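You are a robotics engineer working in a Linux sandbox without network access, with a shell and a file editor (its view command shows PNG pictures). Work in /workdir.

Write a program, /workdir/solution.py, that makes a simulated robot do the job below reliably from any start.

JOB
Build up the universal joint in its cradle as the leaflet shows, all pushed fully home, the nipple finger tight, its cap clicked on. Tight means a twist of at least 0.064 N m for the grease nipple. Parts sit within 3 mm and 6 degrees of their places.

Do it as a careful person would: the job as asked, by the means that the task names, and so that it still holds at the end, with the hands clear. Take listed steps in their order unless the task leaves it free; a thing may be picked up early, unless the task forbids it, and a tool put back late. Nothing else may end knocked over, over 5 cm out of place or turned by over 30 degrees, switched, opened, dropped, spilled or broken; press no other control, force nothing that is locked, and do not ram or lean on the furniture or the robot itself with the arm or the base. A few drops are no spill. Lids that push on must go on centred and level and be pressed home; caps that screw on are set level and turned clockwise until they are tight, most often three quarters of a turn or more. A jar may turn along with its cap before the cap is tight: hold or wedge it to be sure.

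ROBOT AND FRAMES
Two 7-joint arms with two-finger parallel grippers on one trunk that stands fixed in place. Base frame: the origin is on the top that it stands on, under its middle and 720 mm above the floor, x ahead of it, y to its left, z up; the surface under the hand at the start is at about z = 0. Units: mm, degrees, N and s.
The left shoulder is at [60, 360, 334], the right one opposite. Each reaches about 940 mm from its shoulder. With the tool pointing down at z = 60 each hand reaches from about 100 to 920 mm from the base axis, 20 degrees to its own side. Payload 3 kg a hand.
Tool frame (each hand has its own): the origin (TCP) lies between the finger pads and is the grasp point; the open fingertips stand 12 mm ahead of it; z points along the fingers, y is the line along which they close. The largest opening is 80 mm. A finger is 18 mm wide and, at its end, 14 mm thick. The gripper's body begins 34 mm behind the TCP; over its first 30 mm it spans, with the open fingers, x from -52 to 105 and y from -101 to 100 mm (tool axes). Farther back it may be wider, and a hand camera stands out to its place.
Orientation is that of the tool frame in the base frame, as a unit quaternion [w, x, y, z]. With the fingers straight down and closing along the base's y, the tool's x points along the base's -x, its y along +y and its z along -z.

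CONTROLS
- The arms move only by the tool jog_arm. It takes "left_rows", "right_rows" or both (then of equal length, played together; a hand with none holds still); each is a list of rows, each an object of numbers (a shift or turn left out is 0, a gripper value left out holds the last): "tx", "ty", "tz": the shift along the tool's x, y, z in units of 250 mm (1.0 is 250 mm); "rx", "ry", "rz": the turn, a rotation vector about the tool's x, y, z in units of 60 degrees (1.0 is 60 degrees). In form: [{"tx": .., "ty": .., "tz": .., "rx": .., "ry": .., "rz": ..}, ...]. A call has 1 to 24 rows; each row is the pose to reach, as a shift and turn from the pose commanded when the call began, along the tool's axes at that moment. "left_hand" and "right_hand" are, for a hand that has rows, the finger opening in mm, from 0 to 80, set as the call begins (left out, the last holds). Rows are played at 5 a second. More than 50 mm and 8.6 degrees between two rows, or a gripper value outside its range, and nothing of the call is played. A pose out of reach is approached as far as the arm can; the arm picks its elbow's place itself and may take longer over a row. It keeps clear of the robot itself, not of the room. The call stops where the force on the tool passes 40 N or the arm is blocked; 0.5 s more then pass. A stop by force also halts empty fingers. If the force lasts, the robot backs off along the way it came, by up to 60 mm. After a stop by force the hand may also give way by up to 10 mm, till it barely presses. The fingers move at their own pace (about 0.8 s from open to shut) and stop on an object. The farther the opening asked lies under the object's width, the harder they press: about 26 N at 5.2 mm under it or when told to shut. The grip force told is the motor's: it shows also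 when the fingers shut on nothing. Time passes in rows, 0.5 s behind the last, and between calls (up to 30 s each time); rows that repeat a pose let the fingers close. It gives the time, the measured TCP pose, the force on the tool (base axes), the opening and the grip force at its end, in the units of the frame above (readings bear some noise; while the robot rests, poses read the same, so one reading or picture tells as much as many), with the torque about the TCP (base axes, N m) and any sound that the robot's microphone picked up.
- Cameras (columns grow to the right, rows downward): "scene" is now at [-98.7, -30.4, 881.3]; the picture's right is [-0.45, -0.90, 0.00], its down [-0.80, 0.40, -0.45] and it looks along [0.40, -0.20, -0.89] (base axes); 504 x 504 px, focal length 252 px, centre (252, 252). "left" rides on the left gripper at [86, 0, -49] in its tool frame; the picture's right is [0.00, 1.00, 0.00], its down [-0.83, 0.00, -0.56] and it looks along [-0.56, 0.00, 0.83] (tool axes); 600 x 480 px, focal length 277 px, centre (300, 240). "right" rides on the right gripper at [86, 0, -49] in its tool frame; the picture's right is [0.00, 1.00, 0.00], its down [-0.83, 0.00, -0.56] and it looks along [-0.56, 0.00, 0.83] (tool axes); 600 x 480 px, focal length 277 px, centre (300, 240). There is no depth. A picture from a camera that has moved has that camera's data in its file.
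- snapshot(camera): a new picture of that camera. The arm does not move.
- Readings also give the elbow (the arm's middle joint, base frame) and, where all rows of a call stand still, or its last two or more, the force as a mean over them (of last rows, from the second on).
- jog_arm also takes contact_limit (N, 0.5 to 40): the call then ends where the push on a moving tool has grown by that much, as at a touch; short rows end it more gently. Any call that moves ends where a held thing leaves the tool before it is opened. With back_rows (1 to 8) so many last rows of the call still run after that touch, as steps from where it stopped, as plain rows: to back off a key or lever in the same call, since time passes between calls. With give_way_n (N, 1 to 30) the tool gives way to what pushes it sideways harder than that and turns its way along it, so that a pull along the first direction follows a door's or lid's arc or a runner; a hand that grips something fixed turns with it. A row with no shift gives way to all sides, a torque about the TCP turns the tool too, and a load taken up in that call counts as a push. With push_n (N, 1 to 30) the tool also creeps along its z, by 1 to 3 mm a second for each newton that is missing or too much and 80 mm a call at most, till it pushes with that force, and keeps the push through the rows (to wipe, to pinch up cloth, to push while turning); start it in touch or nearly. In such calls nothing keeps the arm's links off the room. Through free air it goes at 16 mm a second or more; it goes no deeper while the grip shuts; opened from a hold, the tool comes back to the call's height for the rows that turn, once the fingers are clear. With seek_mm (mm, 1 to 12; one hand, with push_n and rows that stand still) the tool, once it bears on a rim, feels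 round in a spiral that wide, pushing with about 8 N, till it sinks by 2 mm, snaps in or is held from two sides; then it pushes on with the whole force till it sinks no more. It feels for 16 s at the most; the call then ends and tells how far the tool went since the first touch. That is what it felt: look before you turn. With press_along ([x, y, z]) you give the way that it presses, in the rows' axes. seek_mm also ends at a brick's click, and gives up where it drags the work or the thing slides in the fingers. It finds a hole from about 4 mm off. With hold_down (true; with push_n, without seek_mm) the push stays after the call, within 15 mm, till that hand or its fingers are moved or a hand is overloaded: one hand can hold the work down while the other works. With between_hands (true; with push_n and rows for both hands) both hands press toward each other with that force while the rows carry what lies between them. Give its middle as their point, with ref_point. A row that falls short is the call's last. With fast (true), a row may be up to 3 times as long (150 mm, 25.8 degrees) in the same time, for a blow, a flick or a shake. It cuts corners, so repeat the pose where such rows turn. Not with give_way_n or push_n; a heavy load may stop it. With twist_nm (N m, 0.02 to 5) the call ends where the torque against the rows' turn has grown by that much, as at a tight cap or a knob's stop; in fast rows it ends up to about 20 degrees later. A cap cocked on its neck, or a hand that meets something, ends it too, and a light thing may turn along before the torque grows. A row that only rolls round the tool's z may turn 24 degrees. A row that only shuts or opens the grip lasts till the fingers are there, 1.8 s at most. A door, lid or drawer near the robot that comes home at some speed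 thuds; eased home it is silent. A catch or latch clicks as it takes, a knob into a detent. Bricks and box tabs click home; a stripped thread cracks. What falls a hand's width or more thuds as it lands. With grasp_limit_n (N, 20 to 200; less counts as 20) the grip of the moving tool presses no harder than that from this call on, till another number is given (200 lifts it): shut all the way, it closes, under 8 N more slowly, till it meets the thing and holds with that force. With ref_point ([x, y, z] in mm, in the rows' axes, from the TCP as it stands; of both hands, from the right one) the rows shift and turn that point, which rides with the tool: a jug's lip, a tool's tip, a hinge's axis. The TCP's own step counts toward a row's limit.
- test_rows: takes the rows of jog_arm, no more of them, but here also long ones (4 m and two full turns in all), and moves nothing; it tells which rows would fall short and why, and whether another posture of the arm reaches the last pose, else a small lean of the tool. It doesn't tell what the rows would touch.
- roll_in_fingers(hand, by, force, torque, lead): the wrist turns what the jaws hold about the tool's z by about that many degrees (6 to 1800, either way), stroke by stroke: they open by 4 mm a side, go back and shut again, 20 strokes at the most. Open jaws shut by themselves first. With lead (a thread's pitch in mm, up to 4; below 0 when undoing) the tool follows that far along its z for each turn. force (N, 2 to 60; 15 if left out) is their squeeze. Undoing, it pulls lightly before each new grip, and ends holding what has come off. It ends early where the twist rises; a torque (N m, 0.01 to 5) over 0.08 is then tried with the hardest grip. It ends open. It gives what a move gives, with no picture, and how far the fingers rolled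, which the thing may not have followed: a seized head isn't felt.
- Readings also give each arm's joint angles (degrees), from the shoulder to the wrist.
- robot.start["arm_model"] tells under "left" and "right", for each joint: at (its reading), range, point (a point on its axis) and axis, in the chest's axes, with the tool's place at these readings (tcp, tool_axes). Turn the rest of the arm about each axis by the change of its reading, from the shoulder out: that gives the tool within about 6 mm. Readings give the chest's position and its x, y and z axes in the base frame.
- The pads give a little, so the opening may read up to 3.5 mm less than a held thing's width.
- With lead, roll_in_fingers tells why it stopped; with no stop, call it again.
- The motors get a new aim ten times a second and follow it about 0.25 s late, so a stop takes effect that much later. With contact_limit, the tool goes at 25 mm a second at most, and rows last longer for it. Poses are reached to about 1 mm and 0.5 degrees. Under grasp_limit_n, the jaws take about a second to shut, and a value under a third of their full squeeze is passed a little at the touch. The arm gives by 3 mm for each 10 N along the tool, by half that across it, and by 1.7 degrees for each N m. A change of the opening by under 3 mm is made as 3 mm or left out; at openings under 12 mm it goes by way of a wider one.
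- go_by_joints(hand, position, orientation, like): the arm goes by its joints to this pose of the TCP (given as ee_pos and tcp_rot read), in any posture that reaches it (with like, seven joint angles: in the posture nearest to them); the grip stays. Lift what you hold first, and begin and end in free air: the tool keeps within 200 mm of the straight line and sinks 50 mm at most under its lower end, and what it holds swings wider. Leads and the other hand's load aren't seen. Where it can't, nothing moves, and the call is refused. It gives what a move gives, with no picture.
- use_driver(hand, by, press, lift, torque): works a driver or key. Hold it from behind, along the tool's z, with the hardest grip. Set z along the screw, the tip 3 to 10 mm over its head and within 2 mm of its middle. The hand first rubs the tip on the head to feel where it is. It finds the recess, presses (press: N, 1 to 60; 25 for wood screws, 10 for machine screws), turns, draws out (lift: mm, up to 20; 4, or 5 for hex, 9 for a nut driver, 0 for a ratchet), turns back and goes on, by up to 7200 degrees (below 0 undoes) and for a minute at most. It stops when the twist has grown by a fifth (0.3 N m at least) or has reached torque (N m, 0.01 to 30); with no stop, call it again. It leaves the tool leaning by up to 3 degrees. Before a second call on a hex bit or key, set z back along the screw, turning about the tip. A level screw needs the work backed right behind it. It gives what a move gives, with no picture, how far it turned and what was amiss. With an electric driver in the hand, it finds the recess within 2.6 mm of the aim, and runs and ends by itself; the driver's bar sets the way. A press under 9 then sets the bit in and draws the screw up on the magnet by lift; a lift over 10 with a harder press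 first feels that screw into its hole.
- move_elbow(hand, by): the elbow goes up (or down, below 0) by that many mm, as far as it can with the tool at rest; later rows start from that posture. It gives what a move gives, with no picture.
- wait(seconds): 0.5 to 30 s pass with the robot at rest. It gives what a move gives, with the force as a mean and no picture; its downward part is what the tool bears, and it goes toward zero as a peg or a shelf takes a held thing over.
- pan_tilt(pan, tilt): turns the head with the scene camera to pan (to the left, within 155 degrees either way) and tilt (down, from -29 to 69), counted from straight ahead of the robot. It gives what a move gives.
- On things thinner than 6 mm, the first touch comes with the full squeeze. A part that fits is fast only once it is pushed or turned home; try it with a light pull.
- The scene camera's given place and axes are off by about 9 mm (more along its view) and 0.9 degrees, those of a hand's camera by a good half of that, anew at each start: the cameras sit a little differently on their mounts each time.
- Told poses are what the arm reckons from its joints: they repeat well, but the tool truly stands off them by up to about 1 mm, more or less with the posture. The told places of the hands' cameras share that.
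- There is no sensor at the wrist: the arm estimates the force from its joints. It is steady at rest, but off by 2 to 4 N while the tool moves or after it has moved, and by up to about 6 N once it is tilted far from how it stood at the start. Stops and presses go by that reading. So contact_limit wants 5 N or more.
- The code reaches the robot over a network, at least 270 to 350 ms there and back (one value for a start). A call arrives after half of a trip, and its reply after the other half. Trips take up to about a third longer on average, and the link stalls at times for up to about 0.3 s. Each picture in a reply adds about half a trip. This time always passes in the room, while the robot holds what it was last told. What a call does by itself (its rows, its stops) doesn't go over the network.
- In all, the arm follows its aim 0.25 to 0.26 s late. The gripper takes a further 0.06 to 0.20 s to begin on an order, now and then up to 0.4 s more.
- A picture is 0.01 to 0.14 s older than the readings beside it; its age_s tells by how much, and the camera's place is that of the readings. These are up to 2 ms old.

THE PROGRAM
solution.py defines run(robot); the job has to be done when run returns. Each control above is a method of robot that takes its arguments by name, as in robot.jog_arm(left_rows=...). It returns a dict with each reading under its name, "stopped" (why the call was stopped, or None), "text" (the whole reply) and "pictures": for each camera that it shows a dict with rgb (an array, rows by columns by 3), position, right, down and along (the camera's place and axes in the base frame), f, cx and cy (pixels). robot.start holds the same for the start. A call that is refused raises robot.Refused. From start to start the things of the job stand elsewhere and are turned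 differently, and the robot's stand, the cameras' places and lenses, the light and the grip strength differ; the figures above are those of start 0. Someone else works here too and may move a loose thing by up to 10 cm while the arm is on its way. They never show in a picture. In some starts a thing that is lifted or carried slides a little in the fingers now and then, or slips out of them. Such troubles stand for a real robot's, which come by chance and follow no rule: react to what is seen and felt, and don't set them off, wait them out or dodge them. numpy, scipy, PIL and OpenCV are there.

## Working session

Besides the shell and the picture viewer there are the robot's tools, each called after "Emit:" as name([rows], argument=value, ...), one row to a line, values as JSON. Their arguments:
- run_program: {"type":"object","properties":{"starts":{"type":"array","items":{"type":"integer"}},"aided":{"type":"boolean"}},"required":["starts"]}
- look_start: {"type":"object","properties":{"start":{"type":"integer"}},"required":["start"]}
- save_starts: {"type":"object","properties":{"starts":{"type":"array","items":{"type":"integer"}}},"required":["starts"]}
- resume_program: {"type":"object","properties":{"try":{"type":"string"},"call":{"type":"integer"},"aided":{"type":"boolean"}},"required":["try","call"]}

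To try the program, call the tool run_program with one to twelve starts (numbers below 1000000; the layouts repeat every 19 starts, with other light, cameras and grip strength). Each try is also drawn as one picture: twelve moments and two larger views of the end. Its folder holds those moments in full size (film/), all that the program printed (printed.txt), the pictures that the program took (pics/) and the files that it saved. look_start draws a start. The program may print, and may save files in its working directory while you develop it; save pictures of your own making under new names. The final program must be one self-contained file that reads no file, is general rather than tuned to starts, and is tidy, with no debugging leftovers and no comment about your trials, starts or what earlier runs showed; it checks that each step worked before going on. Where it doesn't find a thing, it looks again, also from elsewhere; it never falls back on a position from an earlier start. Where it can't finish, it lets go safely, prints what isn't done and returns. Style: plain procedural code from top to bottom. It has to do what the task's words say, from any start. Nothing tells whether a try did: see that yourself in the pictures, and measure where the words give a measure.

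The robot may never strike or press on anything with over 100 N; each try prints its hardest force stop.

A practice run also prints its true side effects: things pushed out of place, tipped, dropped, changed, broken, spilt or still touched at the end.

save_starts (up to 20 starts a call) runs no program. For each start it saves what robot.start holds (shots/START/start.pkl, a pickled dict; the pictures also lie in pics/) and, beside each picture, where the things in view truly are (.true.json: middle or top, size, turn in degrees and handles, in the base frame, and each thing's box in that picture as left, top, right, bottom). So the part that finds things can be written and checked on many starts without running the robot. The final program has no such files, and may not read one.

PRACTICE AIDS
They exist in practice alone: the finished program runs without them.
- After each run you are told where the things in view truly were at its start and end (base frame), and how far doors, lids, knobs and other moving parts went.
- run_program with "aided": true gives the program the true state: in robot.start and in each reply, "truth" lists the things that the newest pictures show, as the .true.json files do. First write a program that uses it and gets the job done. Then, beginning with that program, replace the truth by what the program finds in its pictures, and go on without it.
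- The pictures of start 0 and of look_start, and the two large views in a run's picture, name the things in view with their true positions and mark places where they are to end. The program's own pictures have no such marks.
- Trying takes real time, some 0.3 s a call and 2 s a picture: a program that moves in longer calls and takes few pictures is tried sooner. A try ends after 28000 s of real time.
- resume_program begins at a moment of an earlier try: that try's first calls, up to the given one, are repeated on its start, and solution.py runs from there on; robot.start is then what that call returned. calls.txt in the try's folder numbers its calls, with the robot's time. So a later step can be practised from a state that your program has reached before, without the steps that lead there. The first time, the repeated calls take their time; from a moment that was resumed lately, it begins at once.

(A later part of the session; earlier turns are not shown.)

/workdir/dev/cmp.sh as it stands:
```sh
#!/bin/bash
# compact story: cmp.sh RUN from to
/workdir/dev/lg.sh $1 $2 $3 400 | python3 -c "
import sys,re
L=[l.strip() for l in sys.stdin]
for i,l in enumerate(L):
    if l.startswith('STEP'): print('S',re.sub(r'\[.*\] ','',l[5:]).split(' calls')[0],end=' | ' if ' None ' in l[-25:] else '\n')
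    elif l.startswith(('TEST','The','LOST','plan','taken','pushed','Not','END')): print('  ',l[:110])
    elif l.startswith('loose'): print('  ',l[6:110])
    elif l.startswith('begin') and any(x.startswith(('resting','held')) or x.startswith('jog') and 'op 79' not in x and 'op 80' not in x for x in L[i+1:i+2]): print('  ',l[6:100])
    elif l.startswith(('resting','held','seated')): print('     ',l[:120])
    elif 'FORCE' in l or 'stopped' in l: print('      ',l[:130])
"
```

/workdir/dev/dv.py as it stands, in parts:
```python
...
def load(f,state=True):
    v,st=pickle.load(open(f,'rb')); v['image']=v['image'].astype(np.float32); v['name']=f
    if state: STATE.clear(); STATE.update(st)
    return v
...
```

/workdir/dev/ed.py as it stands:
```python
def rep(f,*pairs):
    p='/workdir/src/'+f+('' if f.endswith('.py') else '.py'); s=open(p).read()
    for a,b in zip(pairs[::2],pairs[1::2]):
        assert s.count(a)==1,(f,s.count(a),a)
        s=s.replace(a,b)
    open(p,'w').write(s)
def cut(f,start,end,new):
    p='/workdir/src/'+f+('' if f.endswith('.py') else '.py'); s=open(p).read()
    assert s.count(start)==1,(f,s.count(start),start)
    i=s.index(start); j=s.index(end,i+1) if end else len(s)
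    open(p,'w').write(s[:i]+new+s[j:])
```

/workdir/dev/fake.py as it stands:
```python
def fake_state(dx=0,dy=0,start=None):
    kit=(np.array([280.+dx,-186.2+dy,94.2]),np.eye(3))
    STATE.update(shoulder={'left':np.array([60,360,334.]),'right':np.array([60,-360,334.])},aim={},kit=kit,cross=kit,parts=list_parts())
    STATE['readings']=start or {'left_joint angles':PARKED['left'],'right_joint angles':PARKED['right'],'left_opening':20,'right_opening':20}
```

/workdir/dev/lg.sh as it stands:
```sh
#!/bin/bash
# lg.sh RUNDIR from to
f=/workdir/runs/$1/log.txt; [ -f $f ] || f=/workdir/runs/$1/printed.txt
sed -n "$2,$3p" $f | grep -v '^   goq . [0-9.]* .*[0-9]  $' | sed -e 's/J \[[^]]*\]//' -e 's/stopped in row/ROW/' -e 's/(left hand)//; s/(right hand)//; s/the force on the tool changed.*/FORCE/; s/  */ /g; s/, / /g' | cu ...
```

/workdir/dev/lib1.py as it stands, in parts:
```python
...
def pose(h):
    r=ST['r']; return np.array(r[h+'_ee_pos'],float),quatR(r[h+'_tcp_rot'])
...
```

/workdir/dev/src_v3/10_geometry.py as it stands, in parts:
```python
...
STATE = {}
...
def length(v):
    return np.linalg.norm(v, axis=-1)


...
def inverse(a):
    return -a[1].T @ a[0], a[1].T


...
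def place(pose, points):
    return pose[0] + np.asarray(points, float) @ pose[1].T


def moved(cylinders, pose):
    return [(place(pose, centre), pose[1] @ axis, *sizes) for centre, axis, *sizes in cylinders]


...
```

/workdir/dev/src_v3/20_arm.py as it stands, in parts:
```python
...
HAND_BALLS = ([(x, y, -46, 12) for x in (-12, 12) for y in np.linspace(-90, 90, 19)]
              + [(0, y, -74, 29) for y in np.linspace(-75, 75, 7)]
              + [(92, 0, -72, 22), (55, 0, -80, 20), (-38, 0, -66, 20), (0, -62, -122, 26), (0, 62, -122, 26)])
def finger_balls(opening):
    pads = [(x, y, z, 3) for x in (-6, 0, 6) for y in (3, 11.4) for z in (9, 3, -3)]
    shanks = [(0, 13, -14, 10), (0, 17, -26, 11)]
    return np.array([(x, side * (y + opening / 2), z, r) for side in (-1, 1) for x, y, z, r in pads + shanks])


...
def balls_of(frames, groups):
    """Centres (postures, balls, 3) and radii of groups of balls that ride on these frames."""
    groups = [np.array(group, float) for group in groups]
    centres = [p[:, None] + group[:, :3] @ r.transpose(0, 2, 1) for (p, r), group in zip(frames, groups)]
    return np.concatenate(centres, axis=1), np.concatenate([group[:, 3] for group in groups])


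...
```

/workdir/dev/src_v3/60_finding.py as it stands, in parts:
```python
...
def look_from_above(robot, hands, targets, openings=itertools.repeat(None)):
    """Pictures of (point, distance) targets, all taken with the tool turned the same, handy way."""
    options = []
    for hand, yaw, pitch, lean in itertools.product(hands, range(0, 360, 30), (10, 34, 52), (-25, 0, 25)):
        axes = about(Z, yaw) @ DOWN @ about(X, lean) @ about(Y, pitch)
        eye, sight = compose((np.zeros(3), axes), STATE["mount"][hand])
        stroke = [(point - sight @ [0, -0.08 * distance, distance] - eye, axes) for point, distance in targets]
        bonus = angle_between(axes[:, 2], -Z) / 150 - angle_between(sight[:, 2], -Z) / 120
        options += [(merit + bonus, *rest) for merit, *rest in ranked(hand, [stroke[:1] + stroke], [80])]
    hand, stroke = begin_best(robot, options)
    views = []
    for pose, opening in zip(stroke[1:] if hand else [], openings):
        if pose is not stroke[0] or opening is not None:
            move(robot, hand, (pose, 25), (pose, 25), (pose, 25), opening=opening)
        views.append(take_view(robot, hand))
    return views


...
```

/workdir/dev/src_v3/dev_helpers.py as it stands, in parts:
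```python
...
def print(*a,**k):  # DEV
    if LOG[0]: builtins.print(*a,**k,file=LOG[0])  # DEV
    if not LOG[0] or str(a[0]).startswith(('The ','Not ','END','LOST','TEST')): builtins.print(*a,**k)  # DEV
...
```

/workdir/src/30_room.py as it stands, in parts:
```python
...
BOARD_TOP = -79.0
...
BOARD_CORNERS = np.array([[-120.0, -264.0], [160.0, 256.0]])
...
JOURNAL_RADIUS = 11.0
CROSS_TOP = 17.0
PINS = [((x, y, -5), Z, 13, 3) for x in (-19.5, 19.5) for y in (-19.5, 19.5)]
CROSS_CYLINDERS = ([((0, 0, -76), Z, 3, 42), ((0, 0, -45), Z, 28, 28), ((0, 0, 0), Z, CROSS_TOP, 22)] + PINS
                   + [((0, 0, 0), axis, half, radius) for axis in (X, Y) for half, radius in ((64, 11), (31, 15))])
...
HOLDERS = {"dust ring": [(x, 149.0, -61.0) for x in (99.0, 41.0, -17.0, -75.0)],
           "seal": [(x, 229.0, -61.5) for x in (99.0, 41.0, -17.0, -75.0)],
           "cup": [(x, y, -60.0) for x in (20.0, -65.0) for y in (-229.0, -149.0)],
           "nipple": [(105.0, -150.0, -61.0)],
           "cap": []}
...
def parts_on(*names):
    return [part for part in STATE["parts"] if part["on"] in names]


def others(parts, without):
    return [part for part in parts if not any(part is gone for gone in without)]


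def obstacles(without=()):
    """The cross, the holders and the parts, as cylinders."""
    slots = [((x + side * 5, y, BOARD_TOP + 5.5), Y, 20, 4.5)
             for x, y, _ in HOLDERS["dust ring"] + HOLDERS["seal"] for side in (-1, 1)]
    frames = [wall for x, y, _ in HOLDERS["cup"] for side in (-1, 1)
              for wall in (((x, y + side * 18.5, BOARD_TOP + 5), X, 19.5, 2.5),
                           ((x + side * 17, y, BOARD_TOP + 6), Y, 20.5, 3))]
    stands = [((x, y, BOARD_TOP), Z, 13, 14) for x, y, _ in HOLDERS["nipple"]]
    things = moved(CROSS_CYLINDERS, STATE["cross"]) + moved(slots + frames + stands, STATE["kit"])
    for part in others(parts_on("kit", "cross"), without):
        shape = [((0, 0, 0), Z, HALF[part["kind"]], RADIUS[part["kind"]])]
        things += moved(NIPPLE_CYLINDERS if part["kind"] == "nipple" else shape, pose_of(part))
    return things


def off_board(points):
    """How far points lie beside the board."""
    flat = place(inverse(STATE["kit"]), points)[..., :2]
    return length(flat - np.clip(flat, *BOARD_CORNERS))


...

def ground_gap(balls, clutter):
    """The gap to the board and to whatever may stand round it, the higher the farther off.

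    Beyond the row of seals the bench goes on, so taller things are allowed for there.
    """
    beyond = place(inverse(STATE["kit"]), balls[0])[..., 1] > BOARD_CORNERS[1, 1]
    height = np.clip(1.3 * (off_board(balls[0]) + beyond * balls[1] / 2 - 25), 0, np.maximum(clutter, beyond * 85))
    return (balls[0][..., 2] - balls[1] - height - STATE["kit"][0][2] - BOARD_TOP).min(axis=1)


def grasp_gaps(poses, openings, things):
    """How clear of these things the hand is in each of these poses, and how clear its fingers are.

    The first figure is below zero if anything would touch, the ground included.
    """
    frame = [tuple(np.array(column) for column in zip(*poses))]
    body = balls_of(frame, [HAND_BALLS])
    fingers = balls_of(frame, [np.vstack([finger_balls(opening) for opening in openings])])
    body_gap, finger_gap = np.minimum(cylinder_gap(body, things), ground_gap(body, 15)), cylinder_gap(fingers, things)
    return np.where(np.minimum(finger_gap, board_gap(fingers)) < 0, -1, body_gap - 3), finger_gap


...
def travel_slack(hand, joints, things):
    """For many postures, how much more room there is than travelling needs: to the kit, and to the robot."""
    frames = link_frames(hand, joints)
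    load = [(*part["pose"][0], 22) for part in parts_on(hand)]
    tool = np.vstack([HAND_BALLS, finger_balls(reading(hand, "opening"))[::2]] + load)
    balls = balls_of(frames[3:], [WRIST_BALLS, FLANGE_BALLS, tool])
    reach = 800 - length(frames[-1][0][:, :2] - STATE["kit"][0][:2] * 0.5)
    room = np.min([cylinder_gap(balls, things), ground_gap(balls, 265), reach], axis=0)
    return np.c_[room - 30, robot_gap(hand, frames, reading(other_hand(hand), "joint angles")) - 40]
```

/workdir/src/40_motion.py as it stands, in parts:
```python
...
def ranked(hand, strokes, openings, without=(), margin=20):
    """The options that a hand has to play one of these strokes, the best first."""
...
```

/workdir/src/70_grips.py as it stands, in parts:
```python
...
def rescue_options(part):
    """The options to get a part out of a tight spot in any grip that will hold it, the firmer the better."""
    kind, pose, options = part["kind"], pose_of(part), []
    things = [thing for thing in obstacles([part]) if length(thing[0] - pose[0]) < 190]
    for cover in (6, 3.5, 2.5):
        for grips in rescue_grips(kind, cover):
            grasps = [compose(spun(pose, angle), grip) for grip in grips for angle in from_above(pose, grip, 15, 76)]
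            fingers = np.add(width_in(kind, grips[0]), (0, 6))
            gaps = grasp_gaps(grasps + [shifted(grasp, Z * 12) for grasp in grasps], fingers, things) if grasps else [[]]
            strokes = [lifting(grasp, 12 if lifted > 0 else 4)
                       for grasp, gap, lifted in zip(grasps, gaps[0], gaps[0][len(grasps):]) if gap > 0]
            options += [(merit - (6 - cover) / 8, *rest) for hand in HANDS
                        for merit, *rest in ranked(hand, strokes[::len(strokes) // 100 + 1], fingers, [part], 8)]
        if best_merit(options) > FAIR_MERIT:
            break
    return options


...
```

```bash
cd /workdir; dev/cmp.sh 035_start25 266 736 | cut -c1-150; dev/cmp.sh 035_start30 369 481 | cut -c1-150
```

```text
   TEST drop seal seat [ 0. 73. -1.] -> [([-6.0 94.0 -76.0] -51.0 180)]
   taken to 70.72
S seal None 483.5 |       seated v58 seal [0. 1. 0.] 39.38 tilt 0.5 support 0.40 contrast -0.01
   seal [ 322.7 -144.5 10.5] [0.24 0.11 0.96] [0.43 0.82 0.49] [0.5 0.98 0.59]
   seal [ 323.7 -141.8 18.5] [0. 0. 1.] [0.65 0.49 0.6 ] [0.98 0.95 0.88]
   seal [ 322.7 -141.5 18.5] [0. 0. 1.] [0.73 0.84 0.72] [0.93 0.94 0.82]
S seal kit 591.5
   plan None 40 0.22
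   left merit 0.21 at [ 324.6 -143.5 30.8] z [ 0.3 -0.3 -0.91] x [-0.64 0.64 -0.42]
      resting v72 seal [ 322.38 -139.3 18.35] [-0.32 2.25 -0.13] [ 0. -0.01 1. ] support 0.65 contrast 0.75
       jog l 620.3 [324.1 -141.4 30.0] e [-0.2 -0.1 3.4 0.1] F [-0.9 0.2 2.5] op 48.0 0.0 ROW 11 : FORCE
S seal None left 624.2
   left merit 0.10 at [ 331.5 -240.4 129.1] z [ 0.21 -0.37 -0.91] x [-0.45 0.79 -0.42]
S seal None None 640.2 |    seal [ 331.9 -240.4 114.5] [0. 0. 1.] [0.79 0.67 0.57] [0.91 0.95 0.94]
S seal None kit 662.0 |    plan None 180 0.59
   left merit 0.51 at [ 326.3 -237.1 125.9] z [ 0.78 -0.45 -0.42] x [ 0.37 -0.21 0.91]
      resting v77 seal [ 331.83 -239.82 114.32] [-0.06 0.57 -0.18] [ 0.01 -0.01 1. ] support 0.73 contrast 0.87
S seal None left 685.8
   left merit 0.72 at [302.3 -9.3 41.9] z [ 0.42 0.23 -0.88] x [-0.91 0.11 -0.4 ]
S seal None None 705.6 |    seal [313. -11.7 33.1] [ 1. -0.02 0. ] [0.5 0.84 0.59] [0.83 0.79 0.76]
   seal [ 329.5 -241.5 117.6] [0.32 0.27 0.91] [0.47 0.42 0.34] [-0.01 0. -0. ]
   seal [ 379.2 -140.1 39.3] [-0.97 0.01 0.23] [0.43 0.58 0.15] [0. 0. 0.]
   seal [ 434.4 -389.6 19.4] [ 0.06 -0.15 0.99] [0.51 0.41 0.55] [0.03 0.08 0.11]
   seal [254.3 -90.2 33.1] [-1. 0. 0.] [0.43 0.66 0.37] [0.12 0.24 0.12]
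   seal [430.8 -92. 29.5] [-0.96 0. 0.28] [0.71 0.67 0.36] [0.29 0.3 0.03]
   seal [349.4 48.4 23. ] [-0. 0.99 0.15] [0.69 0.4 0.64] [ 0.03 -0. 0. ]
   seal [ 775. -140.4 18.1] [ 1. -0.02 0. ] [0.64 0.36 0.43] [0. 0. 0.]
   seal [392.6 124.5 30.7] [-0.81 0.57 -0.11] [0.25 0.47 0.45] [ 0.01 0.02 -0.02]
   seal [ 779.3 -226.6 14.3] [-0.31 0.9 0.32] [0.79 0.43 0.25] [0. 0. 0.]
   seal [312.3 -10.8 33.1] [-1. 0.02 0. ] [0.66 0.63 0.59] [0.8 0.89 0.74]
   seal [312.9 -11.1 30.3] [ 1. -0. -0.01] [0.67 0.93 0.58] [0.83 0.84 0.73]
S seal None kit 1071.8
   plan [0. 1. 0.] 18 1.06
   right merit 0.94 at [313.1 8. 42.7] z [-0.01 0.26 -0.97] x [-0.01 -0.97 -0.26]
      resting v125 seal [313.44 -10.7 30.37] [0.58 0.36 0.06] [ 1. 0. -0.01] support 0.93 contrast 0.81
S seal right 1094.6
   right merit 0.72 at [ 315.5 -168.2 111.3] z [-0.5 0. -0.87] x [ 0.87 -0. -0.5 ]
      held v126 seal 1 [-0.26 -0. -0.2 ] 0.49 [0.3 0.21]
      held v126 seal 223 [1.04 0. 0.03] 1.0 [0.29 0.03]
      held v127 seal 1 [-0.07 -0. -0.05] 0.88 [0.3 0.03]
   taken to 57.7
      seated v128 seal [0. 1. 0.] 58.16 tilt 1.7 support 0.77 contrast 0.72
S seal cross 1114.4
   pushed to 39.15 [-0.6 8. 3.5]
      seated v130 seal [0. 1. 0.] 38.65 tilt 0.6 support 0.96 contrast 0.78
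   TEST seal [0. 1. 0.] cross 704 calls 516
S seal None kit 1139.0
   plan [-0. -1. -0.] 18 1.26
   left merit 1.26 at [371.5 -30.2 39.6] z [-0. -0. -1.] x [ 0. 1. -0.]
      resting v131 seal [371.96 -9.35 32.59] [ 0.43 -0.72 0.01] [ 1. -0. -0.02] support 0.86 contrast 0.71
S seal left 1150.5
   The seal has slipped out of the fingers.
   TEST drop seal pre [ -0. -72. 38.] -> [([-3.0 -96.0 -77.0] 167.0 0)]
S seal None 1159.4 |    seal [ 326.1 -331.9 18.6] [0. 0. 1.] [0.74 0.8 0.75] [0.85 0.81 0.95]
   seal [ 326.5 -331.4 18.6] [0. 0. 1.] [0.63 0.69 0.85] [0.88 0.8 0.9 ]
S seal kit 1208.6
   plan None 3 -0.17
   right merit -0.17 at [ 324.6 -329.5 30.9] z [-0.3 0.3 -0.91] x [-0.64 0.64 0.42]
      resting v139 seal [ 326.41 -332.11 18.39] [-0.09 -0.7 -0.18] [0. 0. 1.] support 0.61 contrast 0.93
       jog r 1236.3 [324.4 -330.3 33.5] e [-0.1 -0.2 6.8 0.4] F [1.0 2.4 2.5] op 47.5 0.1 ROW 4 : FORCE
S seal None right 1240.2
   right merit -0.02 at [ 328.7 -237.6 136.1] z [-0.42 -0. -0.91] x [-0.91 0. 0.42]
S seal None None 1256.6 |    seal [ 333.1 -238.4 114.6] [0. 0. 1.] [0.68 0.81 0.67] [0.88 0.88 0.8 ]
S seal None kit 1280.0
   plan None 180 0.62
   right merit 0.62 at [ 338.7 -235.1 126. ] z [-0.78 -0.45 -0.42] x [-0.37 -0.21 0.91]
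      resting v144 seal [ 333.27 -237.55 114.35] [ 0.21 0.81 -0.24] [-0.01 -0.01 1. ] support 0.79 contrast 0.97
S seal None right 1305.1
   right merit 0.71 at [383.1 -10.2 42.1] z [-0.42 0.24 -0.87] x [ 0.91 0.1 -0.41]
S seal None None 1325.1 |    seal [371.4 -10.2 33.1] [-1. 0.02 0. ] [0.51 0.67 0.61] [0.83 0.86 0.8 ]
   seal [371.6 -15.5 33.1] [1. 0.02 0. ] [0.52 0.64 0.51] [0.63 0.66 0.59]
   seal [371.6 -10.8 33.1] [-1. 0. 0.] [0.58 0.7 0.68] [0.79 0.81 0.8 ]
S seal None kit 1436.1
   plan [-0. -1. -0.] 18 1.02
   right merit 0.89 at [371.6 8.2 45.5] z [-0. 0.26 -0.97] x [ 0. -0.97 -0.26]
      resting v159 seal [372.63 -12.54 33.17] [ 1.07 -1.72 0.03] [-1. 0.01 -0. ] support 0.88 contrast 0.81
S seal right 1457.7
   right merit 0.68 at [ 318.4 -310. 113.4] z [-0.71 0.01 -0.71] x [ 0.71 -0.01 -0.71]
      held v160 seal 1 [ 0. -0. 0.] 0.88 [0.29 0. ]
      held v161 seal 1 [-0.01 0. -0. ] 0.88 [0.29 0. ]
       jog r 1473.2 [317.3 -303.2 113.6] e [-0.2 -7.2 0.3 0.5] F [0.6 -0.1 2.5] op 5.5 33.3 ROW 16 : FORCE
   taken to 64.38
S seal right 1476.3
   right merit 0.58 at [ 312.1 -309.8 110. ] z [-0.5 0.02 -0.87] x [ 0.86 -0.04 -0.5 ]
      held v162 seal 1 [ 0.09 -0. 0.07] 1.0 [0.21 0.02]
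      held v163 seal 1 [ 0.05 -0. 0.04] 0.75 [0.22 0.03]
       jog r 1491.5 [313.5 -303.7 110.2] e [0.8 -8.8 -0.3 0.6] F [-0.4 1.0 1.5] op 5.5 32.7 ROW 12 : FORCE
   taken to 66.02
S seal None right 1494.6
   right merit 0.99 at [311.2 14. 42.7] z [-0. 0. -1.] x [-0.01 -1. -0. ]
       jog r 1508.8 [311.4 15.4 50.0] e [0.2 1.4 10.3 0.3] F [-0.6 0.8 2.2] op 5.5 32.8 ROW 14 : FORCE
S seal None None 1511.7 |    seal [309.2 -7.4 40.2] [-1. 0.07 -0.01] [0.67 0.92 0.75] [0.87 0.77 0.83]
   TEST seal [-0. -1. -0.] False 396 calls 693
   TEST drop seal mid [-41. 44. 49.] -> []
S seal None 645.0 |    seal [ 241.4 -194.4 30.7] [-0.82 -0.58 -0.01] [0.73 0.89 0.84] [0.97 0.95 1. ]
S seal kit 670.4
   plan None 46 0.67
   left merit 0.67 at [ 230.5 -179.2 38.3] z [ 0.29 -0.41 -0.87] x [ 0.5 -0.71 0.5 ]
      resting v71 seal [ 241.9 -194.01 30.76] [0.51 0.43 0.01] [-0.82 -0.57 -0.01] support 0.96 contrast 0.97
S seal None left 696.2
   left merit 0.99 at [321.8 -19.5 52.6] z [ 0. 0. -1.] x [0. 1. 0.]
S seal None None 714.1 |    seal [321.5 -10.1 33.7] [-1. -0.02 0. ] [0.67 0.81 0.59] [0.81 0.86 0.81]
S seal None kit 738.5 |    plan [-1. -0. -0.] 24 1.07
   left merit 1.07 at [321.2 9. 46. ] z [-0. 0.26 -0.97] x [ 0.02 -0.97 -0.26]
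      resting v76 seal [321.69 -10.8 33.65] [ 0.19 -0.75 -0.03] [-1. -0.01 -0. ] support 0.89 contrast 0.58
S seal left 771.6
   left merit 0.82 at [ 208.4 -212.4 95.6] z [-0.01 -0.26 -0.97] x [ 0. -0.97 0.26]
      held v77 seal 1 [-0.19 -0. -0.14] 0.88 [0.29 0.16]
      held v78 seal 1 [-0.01 -0. -0.01] 0.88 [0.29 0.18]
   taken to 57.85
      seated v79 seal [-1. -0. -0.] 63.1 tilt 0.7 support 0.31 contrast 0.73
S seal None 791.4 |       seated v81 seal [-1. -0. -0.] 63.69 tilt 0.5 support 0.68 contrast 0.60
S seal cross 808.9
   plan [-0. -1. -0.] 0 -2
S seal None 808.9 |       seated v83 seal [-1. -0. -0.] 63.02 tilt 0.5 support 0.53 contrast 0.58
S seal cross 834.9
   plan [-0. -1. -0.] 0 -2
S seal None 834.9 |       seated v85 seal [-1. -0. -0.] 62.54 tilt 0.2 support 0.45 contrast 0.55
S seal cross 850.4
   plan [-0. -1. -0.] 0 -2
   TEST seal [-0. -1. -0.] False 229 calls 405
```

```bash
cd /workdir; for r in 022_start2 025_start26 025_start29 025_start33 025_start35 034_start1048 034_start1053; do f=runs/$r/log.txt; [ -f $f ] || f=runs/$r/printed.txt; echo == $r; grep -B3 -A14 "has slipped" $f | grep -v "begin\|kit \[" | grep "slipped\|goq.*left the\|jog.*left the\|loose\|examined\|STEP\|jog.* op [0-9]\.\|jog.* op 3[0-9]" | sed -e 's/J \[[^]]*\]//; s/  */ /g' | cut -c1-150 | head -24; done
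```

```text
== 022_start2
STEP dust ring [-1. -0. -0.] [-1. -0. -0.] left 96.5 calls 51
The dust ring has slipped out of the fingers.
 goq l 101.1 [408.8, -256.5, 240.3] e [164.0, -11.3, 101.4, 68.4] F [-2.0, -1.8, 0.4] op 0.0 15.7 48 {'heard': 'thud', 'stopped (left hand)': 'the hel
STEP dust ring [-1. -0. -0.] [-1. -0. -0.] None 101.1 calls 53
== 025_start26
STEP cap [0. 0. 1.] [0. 0. 1.] left 794.4 calls 338
The cap has slipped out of the fingers.
 goq l 797.8 [434.3, -260.5, 270.2] e [104.2, -73.5, 83.4, 14.0] F [-1.7, -1.7, 2.5] op 0.0 20.4 19 {'heard': 'thud', 'stopped (left hand)': 'the held
STEP cap [0. 0. 1.] [0. 0. 1.] None 797.8 calls 340
== 025_start29
 jog l 54.1 [428.4, -109.4, 150.3] e [-0.3, 0.2, 0.4, 0.2] F [1.3, -1.1, 0.1] op 4.7 32.3 
STEP dust ring [-1. -0. -0.] [-1. -0. -0.] left 54.1 calls 32
The dust ring has slipped out of the fingers.
 goq l 56.0 [433.1, -144.8, 176.4] e [-12.1, 79.1, -86.1, 74.9] F [-1.2, -0.5, 3.1] op 0.0 22.6 69 {'heard': 'thud', 'stopped (left hand)': 'the held 
STEP dust ring [-1. -0. -0.] [-1. -0. -0.] None 56.0 calls 33
 jog l 88.5 [254.9, -109.0, 40.1] e [0.3, -0.3, -0.1, 0.3] F [0.2, -0.8, 1.3] op 4.7 32.1 
The dust ring has slipped out of the fingers.
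 jog l 90.5 [254.4, -108.7, 137.1] e [-1.0, 0.0, -13.1, 0.2] F [0.0, -0.9, 0.8] op 0.0 25.1 stopped in row 7 (left hand): the held thing left the tool
STEP dust ring [0. 1. 0.] [0. 1. 0.] None 90.5 calls 55
 jog l 387.5 [312.8, -29.5, 39.5] e [0.0, 0.0, -0.1, 0.2] F [0.5, -0.7, 1.5] op 5.6 31.8 
The seal has slipped out of the fingers.
 jog l 389.9 [312.4, -29.3, 149.9] e [0.1, 0.2, 0.3, 0.2] F [-1.0, 0.4, -0.2] op 0.0 24.8 stopped in row 7 (left hand): the held thing left the tool; 
STEP seal [1. 0. 0.] [1. 0. 0.] None 389.9 calls 207
== 025_start33
 jog l 158.2 [397.6, -210.2, 110.4] e [0.1, 0.1, 0.5, 0.1] F [1.0, -1.5, 0.6] op 4.0 40.5 
The dust ring has slipped out of the fingers.
 jog l 162.4 [387.5, -210.7, 110.5] e [3.0, -0.5, 0.6, 0.1] F [0.7, 0.0, 0.8] op 0.0 27.8 stopped in row 18 (left hand): the held thing left the tool;
STEP dust ring [1. 0. 0.] [1. 0. 0.] None 165.3 calls 89
== 025_start35
 jog l 54.7 [320.8, -59.9, 40.4] e [0.1, -0.3, 0.5, 0.0] F [0.8, -1.9, -0.1] op 4.6 36.7 
The dust ring has slipped out of the fingers.
 jog l 56.6 [320.1, -58.8, 108.2] e [0.3, 0.7, -41.7, 0.1] F [0.8, 0.6, -0.5] op 0.0 28.1 stopped in row 6 (left hand): the held thing left the tool; 
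STEP dust ring [-1. -0. -0.] [-1. -0. -0.] None 56.6 calls 32
 jog l 104.9 [204.1, -59.3, 149.9] e [-0.4, 0.3, -0.1, 0.2] F [0.3, 0.0, -1.0] op 4.4 35.8 
STEP dust ring [0. 1. 0.] [0. 1. 0.] left 104.9 calls 61
The dust ring has slipped out of the fingers.
 goq l 107.4 [271.8, -102.3, 144.8] e [-30.1, 12.8, 3.2, 25.4] F [0.7, -0.4, -1.2] op 0.0 27.9 22 {'heard': 'thud', 'stopped (left hand)': 'the held t
STEP dust ring [0. 1. 0.] [0. 1. 0.] None 107.4 calls 62
== 034_start1048
The seal has slipped out of the fingers.
The seal has slipped out of the fingers.
The seal has slipped out of the fingers.
The seal has slipped out of the fingers.
== 034_start1053
The dust ring has slipped out of the fingers.
```

```bash
cd /workdir; cp -r src dev/src_v4; python3 - <<'EOF'
exec(open('/workdir/dev/ed.py').read())
# holders as one list, used for room and for sight
cut('30_room','def obstacles(without=()):','    for part in others(parts_on("kit", "cross"), without):','''def holder_cylinders():
    slots = [((x + side * 5, y, BOARD_TOP + 5.5), Y, 20, 4.5)
             for x, y, _ in HOLDERS["dust ring"] + HOLDERS["seal"] for side in (-1, 1)]
    frames = [wall for x, y, _ in HOLDERS["cup"] for side in (-1, 1)
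              for wall in (((x, y + side * 18.5, BOARD_TOP + 5), X, 19.5, 2.5),
                           ((x + side * 17, y, BOARD_TOP + 6), Y, 20.5, 3))]
    stands = [((x, y, BOARD_TOP), Z, 13, 14) for x, y, _ in HOLDERS["nipple"]]
    return moved(slots + frames + stands, STATE["kit"])


def obstacles(without=()):
    """The cross, the holders and the parts, as cylinders."""
    things = moved(CROSS_CYLINDERS, STATE["cross"]) + holder_cylinders()
''')
cut('30_room','def ground_gap(balls, clutter):','def grasp_gaps(','''def clutter_height(points, radii, near):
    """How tall the things may be that stand round the board: the farther off, the taller.

    Near the board they are taken to be this tall at most, but beyond the row of seals the bench goes on.
    """
    x, y = np.moveaxis(place(inverse(STATE["kit"]), points)[..., :2], -1, 0)
    beyond, off = y > BOARD_CORNERS[1, 1], off_board(points)
    height = np.clip(1.3 * (off + beyond * radii / 2 - 25), 0, np.maximum(near, beyond * 85))
    return np.maximum(height, np.minimum(2 * (off - 130), TALLEST) * (beyond | (x > 0)))


def ground_gap(balls, near=TALLEST):
    """The gap to the board and to whatever may stand round it."""
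    above = balls[0][..., 2] - STATE["kit"][0][2] - BOARD_TOP
    return (above - balls[1] - clutter_height(*balls, near)).min(axis=1)


def tool_frames(poses):
    return [tuple(np.array(column) for column in zip(*poses))]


''')
rep('30_room','    frame = [tuple(np.array(column) for column in zip(*poses))]\n','    frame = tool_frames(poses)\n',
 'ground_gap(balls, 265)','ground_gap(balls)',
 'CROSS_TOP = 17.0\n','CROSS_TOP = 17.0\nTALLEST = 265.0\n')
rep('60_finding','''        options += [(merit + bonus, *rest) for merit, *rest in ranked(hand, [stroke[:1] + stroke], [80])]
''','''        if ground_gap(balls_of(tool_frames(stroke), [np.vstack([HAND_BALLS, finger_balls(80)])])).min() > 15:
            options += [(merit + bonus, *rest) for merit, *rest in ranked(hand, [stroke[:1] + stroke], [80])]
''')
rep('70_grips','''    things = [thing for thing in obstacles([part]) if length(thing[0] - pose[0]) < 190]
''','''    things = sorted(obstacles([part]), key=lambda thing: length(thing[0] - pose[0]))[:40]
''')
EOF
grep -n "holder_tubes" src/*; python3 - <<'EOF'
exec(open('/workdir/dev/dv.py').read())
v=load('/workdir/runs/035_start19/v020.pkl'); print(len(obstacles()))
EOF
python3 dev/t_loose.py ring,seal,nipple,cap pos > /tmp/pos0.txt & python3 dev/t_loose.py ring,seal,nipple,cap neg > /tmp/neg0.txt; wait; cat /tmp/pos0.txt | cut -c1-130; sort -t q -k2 /tmp/neg0.txt | tail -8
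```

```text
src/65_measuring.py:31:    cover = holder_tubes() + ([] if over_cross(before[0]) else known_tubes([part]))
src/65_measuring.py:44:def holder_tubes():
59
026_start19 dust ring [12, 13] q 0.85 err 1.1 ang 0 tilt 0 5.4s  [0.83 0.87] [0.92 0.96]
026_start19 seal [23, 24] q 0.80 err 0.7 ang 6 tilt 0 5.3s  [0.79 0.81] [0.95 0.97]
026_start19 seal [37, 38] q 0.71 err 1.8 ang 5 tilt 0 5.2s  [0.7  0.71] [0.87 0.98]
026_start19 seal [51, 52] q 0.77 err 1.1 ang 7 tilt 0 5.1s  [0.78 0.76] [0.93 0.97]
026_start19 seal [65, 66] q 0.77 err 1.0 ang 8 tilt 0 5.2s  [0.73 0.81] [0.87 0.97]
026_start19 seal [79, 80] q 0.72 err 1.5 ang 0 tilt 0 5.3s  [0.72 0.71] [0.98 0.97]
026_start19 seal [93, 94] q 0.77 err 1.9 ang 7 tilt 0 5.6s  [0.77 0.77] [0.95 0.97]
026_start19 seal [107, 108] q 0.60 err 0.8 ang 0 tilt 0 5.7s  [0.6  0.61] [0.85 0.95]
029_start19 seal [3, 4] q 0.75 err 1.9 ang 5 tilt 0 5.3s  [0.77 0.72] [0.99 0.97]
029_start19 seal [7, 8] q 0.78 err 1.2 ang 6 tilt 0 5.1s  [0.84 0.72] [0.93 0.96]
032_start19 seal [6, 7] q 0.83 err 1.8 ang 0 tilt 0 5.1s  [0.83 0.83] [0.96 0.97]
033_start19 dust ring [12, 13] q 0.73 err 0.4 ang 0 rev tilt 180 5.5s  [0.68 0.79] [0.93 0.95]
033_start19 seal [25, 26] q 0.74 err 1.1 ang 1 rev tilt 90 5.5s  [0.8  0.68] [0.97 0.91]
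033_start19 nipple [39, 40] q 0.78 err 1.0 ang 0 tilt 0 3.9s  [0.77 0.8 ] [0.76 0.89]
033_start20 dust ring [12, 13] q 0.78 err 0.9 ang 1 tilt 90 5.5s  [0.74 0.81] [0.79 0.85]
033_start20 seal [23, 24] q 0.60 err 1.9 ang 16 tilt 12 5.4s  [0.56 0.64] [0.83 0.84]
033_start20 nipple [73, 74] q 0.68 err 0.3 ang 2 rev tilt 90 3.9s  [0.7  0.65] [0.72 0.82]
033_start22 dust ring [12, 13] q 0.76 err 0.8 ang 1 rev tilt 90 5.3s  [0.79 0.74] [0.91 0.88]
033_start22 seal [23, 24] q 0.70 err 0.4 ang 1 tilt 90 5.3s  [0.69 0.72] [0.94 0.89]
033_start22 nipple [60, 61] q 0.78 err 0.9 ang 2 rev tilt 90 3.9s  [0.82 0.74] [0.84 0.82]
033_start30 dust ring [18, 19] q 0.78 err 0.4 ang 0 rev tilt 180 5.5s  [0.87 0.74] [0.82 0.92]
035_start19 dust ring [11, 12, 13] q 0.79 err 1.5 ang 34 tilt 19 8.5s  [0.89 0.78 0.79] [0.96 0.91 0.93]
035_start19 dust ring [14, 15, 16] q 0.82 err 1.5 ang 34 tilt 19 8.2s  [0.89 0.76 0.82] [0.97 0.88 0.91]
035_start19 dust ring [32, 33, 34] q 0.57 err 1.7 ang 0 tilt 90 8.3s  [0.43 0.57 0.76] [0.84 0.69 0.87]
035_start19 seal [95, 96, 97] q 0.75 err 2.1 ang 6 rev tilt 106 9.2s  [0.69 0.75 0.97] [0.88 0.91 0.82]
035_start19 seal [104, 105, 106] q 0.54 err 0.9 ang 0 rev tilt 90 7.8s  [0.53 0.94 0.54] [0.91 0.87 0.76]
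035_start19 seal [114, 115, 116] q 0.69 err 2.6 ang 1 tilt 90 7.7s  [0.67 0.83 0.69] [0.8  0.89 0.86]
035_start19 seal [128, 129, 130] q 0.57 err 2.2 ang 0 tilt 90 7.6s  [0.51 0.57 0.65] [0.86 0.93 0.94]
035_start19 seal [168, 169, 170] q 0.76 err 1.1 ang 0 rev tilt 90 7.5s  [0.61 0.79 0.76] [0.89 0.97 0.99]
035_start19 seal [173, 174, 175] q 0.62 err 1.3 ang 1 rev tilt 90 7.5s  [0.62 0.68 0.6 ] [0.87 0.88 0.87]
035_start20 dust ring [11, 12, 13] q 0.77 err 0.8 ang 1 tilt 90 7.8s  [0.77 0.83 0.73] [0.84 0.77 0.87]
035_start20 dust ring [22, 23, 24] q 0.77 err 1.1 ang 1 tilt 90 7.7s  [0.8  0.64 0.84] [0.77 0.81 0.83]
035_start20 dust ring [27, 28, 29] q 0.63 err 1.9 ang 1 tilt 90 7.8s  [0.42 0.63 0.74] [0.63 0.81 0.69]
035_start20 dust ring [34, 35, 36] q 0.56 err 1.9 ang 1 rev tilt 90 7.9s  [0.42 0.58 0.56] [0.7  0.8  0.65]
035_start20 dust ring [37, 38, 39] q 0.64 err 1.8 ang 1 rev tilt 90 7.7s  [0.39 0.66 0.64] [0.63 0.79 0.66]
035_start20 seal [48, 49, 50] q 0.53 err 1.1 ang 3 rev tilt 92 7.9s  [0.69 0.53 0.53] [0.72 0.8  0.76]
035_start20 seal [82, 83, 84] q 0.65 err 0.5 ang 2 rev tilt 92 7.7s  [0.68 0.63 0.65] [0.71 0.77 0.84]
035_start20 seal [85, 86, 87] q 0.58 err 0.5 ang 2 tilt 92 8.0s  [0.64 0.48 0.58] [0.73 0.82 0.81]
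035_start20 seal [88, 89, 90] q 0.77 err 2.1 ang 3 tilt 92 8.2s  [0.64 0.77 0.88] [0.73 0.79 0.85]
035_start20 seal [91, 92, 93] q 0.68 err 1.0 ang 2 tilt 92 8.1s  [0.68 0.73 0.51] [0.74 0.82 0.86]
035_start20 seal [102, 103, 104] q 0.69 err 0.9 ang 0 rev tilt 90 7.9s  [0.63 0.81 0.69] [0.9  0.78 0.93]
035_start25 dust ring [14, 15, 16] q 0.81 err 1.3 ang 35 rev tilt 162 7.9s  [0.76 0.85 0.9 ] [0.93 0.81 0.86]
035_start25 dust ring [28, 29, 30] q 0.80 err 1.1 ang 7 rev tilt 168 8.3s  [0.79 0.81 0.8 ] [0.83 0.95 0.88]
035_start25 dust ring [31, 32, 33] q 0.78 err 1.5 ang 7 rev tilt 168 8.7s  [0.82 0.77 0.78] [0.84 0.95 0.86]
035_start25 dust ring [39, 40, 41] q 0.79 err 1.4 ang 8 rev tilt 168 9.1s  [0.79 0.91 0.76] [0.84 0.83 0.86]
035_start25 dust ring [43, 44, 45] q 0.78 err 1.6 ang 8 rev tilt 168 8.9s  [0.78 0.78 0.92] [0.8  0.9  0.86]
035_start25 dust ring [51, 52, 53] q 0.86 err 0.6 ang 9 rev tilt 168 8.2s  [0.92 0.86 0.79] [0.93 0.86 0.88]
035_start25 seal [59, 60, 61] q 0.49 err 4.7 ang 12 rev tilt 180 8.1s  [0.49 0.75 0.34] [0.74 0.94 0.71]
035_start25 seal [62, 63, 64] q 0.62 err 0.6 ang 0 rev tilt 180 8.9s  [0.66 0.51 0.62] [0.97 0.94 0.88]
035_start25 seal [69, 70, 71] q 0.77 err 1.4 ang 0 rev tilt 180 8.3s  [0.77 0.84 0.72] [0.93 0.93 0.81]
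035_start25 seal [74, 75, 76] q 0.67 err 1.2 ang 0 rev tilt 180 8.0s  [0.78 0.67 0.56] [0.92 0.95 0.94]
035_start25 seal [79, 80, 81] q 0.59 err 1.1 ang 1 rev tilt 90 7.8s  [0.51 0.82 0.59] [0.83 0.8  0.76]
035_start25 seal [119, 120, 121] q 0.64 err 1.7 ang 1 tilt 90 7.6s  [0.64 0.65 0.59] [0.82 0.88 0.74]
035_start25 seal [122, 123, 124] q 0.68 err 1.8 ang 1 tilt 90 7.5s  [0.68 0.93 0.57] [0.84 0.85 0.73]
035_start25 seal [133, 134, 135] q 0.76 err 1.5 ang 0 tilt 0 7.6s  [0.74 0.81 0.76] [0.85 0.81 0.95]
035_start25 seal [141, 142, 143] q 0.67 err 1.2 ang 0 tilt 0 7.8s  [0.66 0.79 0.67] [0.88 0.87 0.79]
035_start25 seal [146, 147, 148] q 0.59 err 1.3 ang 1 rev tilt 90 8.1s  [0.53 0.68 0.59] [0.83 0.86 0.82]
035_start25 seal [156, 157, 158] q 0.68 err 1.5 ang 0 tilt 90 8.4s  [0.57 0.69 0.68] [0.79 0.81 0.8 ]
035_start25 seal [165, 166, 167] q 0.74 err 2.0 ang 0 tilt 90 7.6s  [0.67 0.93 0.74] [0.87 0.78 0.83]
035_start30 dust ring [11, 12, 13] q 0.74 err 0.7 ang 1 tilt 90 7.7s  [0.73 0.74 0.78] [0.85 0.86 0.86]
035_start30 dust ring [17, 18, 19] q 0.83 err 0.7 ang 0 rev tilt 180 7.8s  [0.86 0.73 0.83] [0.89 0.93 0.98]
035_start30 dust ring [28, 29, 30] q 0.72 err 1.0 ang 1 rev tilt 90 7.7s  [0.68 0.84 0.72] [0.79 0.89 0.83]
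035_start30 seal [39, 40, 41] q 0.68 err 1.0 ang 2 rev tilt 90 7.9s  [0.68 0.6  0.75] [0.88 0.97 0.97]
035_start30 seal [44, 45, 46] q 0.69 err 1.3 ang 1 rev tilt 90 8.2s  [0.69 0.86 0.66] [0.83 0.82 0.75]
035_start30 seal [54, 55, 56] q 0.66 err 1.1 ang 1 rev tilt 90 8.2s  [0.66 0.81 0.45] [0.83 0.79 0.73]
035_start30 seal [57, 58, 59] q 0.68 err 1.1 ang 0 tilt 90 8.1s  [0.68 0.77 0.61] [0.8  0.87 0.85]
035_start30 seal [73, 74, 75] q 0.68 err 2.0 ang 1 tilt 90 7.9s  [0.68 0.8  0.6 ] [0.82 0.86 0.81]
035_start30 nipple [131, 132, 133] q 0.88 err 1.3 ang 0 tilt 0 5.7s  [0.88 0.81 0.91] [0.9  0.88 0.92]
035_start30 cap [155, 156, 157] q 0.79 err 1.2 ang 0 tilt 0 1.8s  [0.79 0.83 0.78] [0.9  0.87 0.98]
035_start25 dust ring [47, 48, 49] q 0.75  8.6s  [0.73 0.86 0.75] [0.9  0.89 0.91]
033_start22 nipple [49, 50] q 0.76  3.8s  [0.85 0.89] [0.63 0.96]
033_start30 nipple [68, 69] q 0.78  4.5s  [0.76 0.89] [0.72 0.84]
035_start30 cap [143, 144, 145] q 0.79  1.8s  [0.79 0.75 0.86] [0.92 0.88 0.91]
035_start25 dust ring [35, 36, 37] q 0.80  7.9s  [0.93 0.8  0.75] [0.89 0.9  0.88]
035_start30 seal [68, 69, 70] q 0.83  8.4s  [0.73 0.9  0.83] [0.97 0.96 1.  ]
035_start30 cap [149, 150, 151] q 0.84  1.8s  [0.75 0.84 0.84] [0.99 0.97 0.92]
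033_start30 dust ring [20, 21] q 0.85  5.2s  [0.91 0.86] [0.84 0.92]
```

```bash
cd /workdir; python3 - <<'EOF'
import re,numpy as np
for f in ('/tmp/pos0.txt','/tmp/neg0.txt'):
    R=[]
    for l in open(f):
        m=re.search(r's +\[(.*?)\] \[(.*?)\]$',l.strip())
        if not m: continue
        s,c=(np.array(g.split(),float) for g in m.groups()); R.append((round(float(np.median(c)),2),round(float(s.mean()),2),l[:42]))
    R.sort()
    print(f,len(R))
    for r in (R[:12] if 'pos' in f else R[-28:]): print('  ',r)
EOF
```

```text
/tmp/pos0.txt 69
   (0.66, 0.56, '035_start20 dust ring [37, 38, 39] q 0.64 ')
   (0.69, 0.6, '035_start20 dust ring [27, 28, 29] q 0.63 ')
   (0.7, 0.52, '035_start20 dust ring [34, 35, 36] q 0.56 ')
   (0.74, 0.53, '035_start25 seal [59, 60, 61] q 0.49 err 4')
   (0.76, 0.58, '035_start20 seal [48, 49, 50] q 0.53 err 1')
   (0.77, 0.65, '035_start20 seal [82, 83, 84] q 0.65 err 0')
   (0.77, 0.68, '033_start20 nipple [73, 74] q 0.68 err 0.3')
   (0.79, 0.64, '035_start30 seal [54, 55, 56] q 0.66 err 1')
   (0.79, 0.76, '035_start20 seal [88, 89, 90] q 0.77 err 2')
   (0.8, 0.64, '035_start25 seal [79, 80, 81] q 0.59 err 1')
   (0.8, 0.65, '035_start25 seal [156, 157, 158] q 0.68 er')
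   (0.81, 0.57, '035_start20 seal [85, 86, 87] q 0.58 err 0')
/tmp/neg0.txt 77
   (0.55, 0.56, '033_start30 dust ring [30, 31] q 0.54  5.7')
   (0.56, 0.51, '035_start20 seal [67, 68, 69] q 0.50  8.1s')
   (0.58, 0.64, '035_start20 seal [64, 65, 66] q 0.58  8.5s')
   (0.63, 0.56, '035_start25 seal [153, 154, 155] q 0.52  7')
   (0.66, 0.53, '035_start20 seal [61, 62, 63] q 0.48  7.8s')
   (0.7, 0.56, '035_start19 seal [111, 112, 113] q 0.41  8')
   (0.78, 0.82, '033_start30 nipple [68, 69] q 0.78  4.5s  ')
   (0.79, 0.79, '033_start22 nipple [64, 65] q 0.70  3.9s  ')
   (0.79, 0.87, '033_start22 nipple [49, 50] q 0.76  3.8s  ')
   (0.84, 0.69, '033_start20 seal [17, 18] q 0.69  5.3s  [0')
   (0.84, 0.71, '033_start20 cap [88, 89] q 0.70  1.2s  [0.')
   (0.85, 0.69, '035_start19 dust ring [83, 84, 85] q 0.72 ')
   (0.85, 0.77, '035_start19 dust ring [68, 69, 70] q 0.69 ')
   (0.87, 0.72, '035_start25 seal [136, 137, 138] q 0.69  8')
   (0.87, 0.78, '035_start19 dust ring [73, 74, 75] q 0.68 ')
   (0.88, 0.74, '033_start20 cap [84, 85] q 0.74  1.2s  [0.')
   (0.88, 0.74, '035_start19 dust ring [88, 89, 90] q 0.75 ')
   (0.88, 0.89, '033_start30 dust ring [20, 21] q 0.85  5.2')
   (0.89, 0.83, '035_start25 dust ring [35, 36, 37] q 0.80 ')
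   (0.9, 0.78, '035_start25 dust ring [47, 48, 49] q 0.75 ')
   (0.91, 0.8, '035_start30 cap [143, 144, 145] q 0.79  1.')
   (0.92, 0.72, '033_start30 seal [37, 38] q 0.72  5.6s  [0')
   (0.93, 0.67, '035_start19 dust ring [78, 79, 80] q 0.65 ')
   (0.95, 0.59, '031_start19 seal [12, 13] q 0.60  5.1s  [0')
   (0.95, 0.73, '035_start19 seal [165, 166, 167] q 0.74  8')
   (0.96, 0.55, '031_start19 seal [4, 5] q 0.55  4.8s  [0.5')
   (0.97, 0.81, '035_start30 cap [149, 150, 151] q 0.84  1.')
   (0.97, 0.82, '035_start30 seal [68, 69, 70] q 0.83  8.4s')
```

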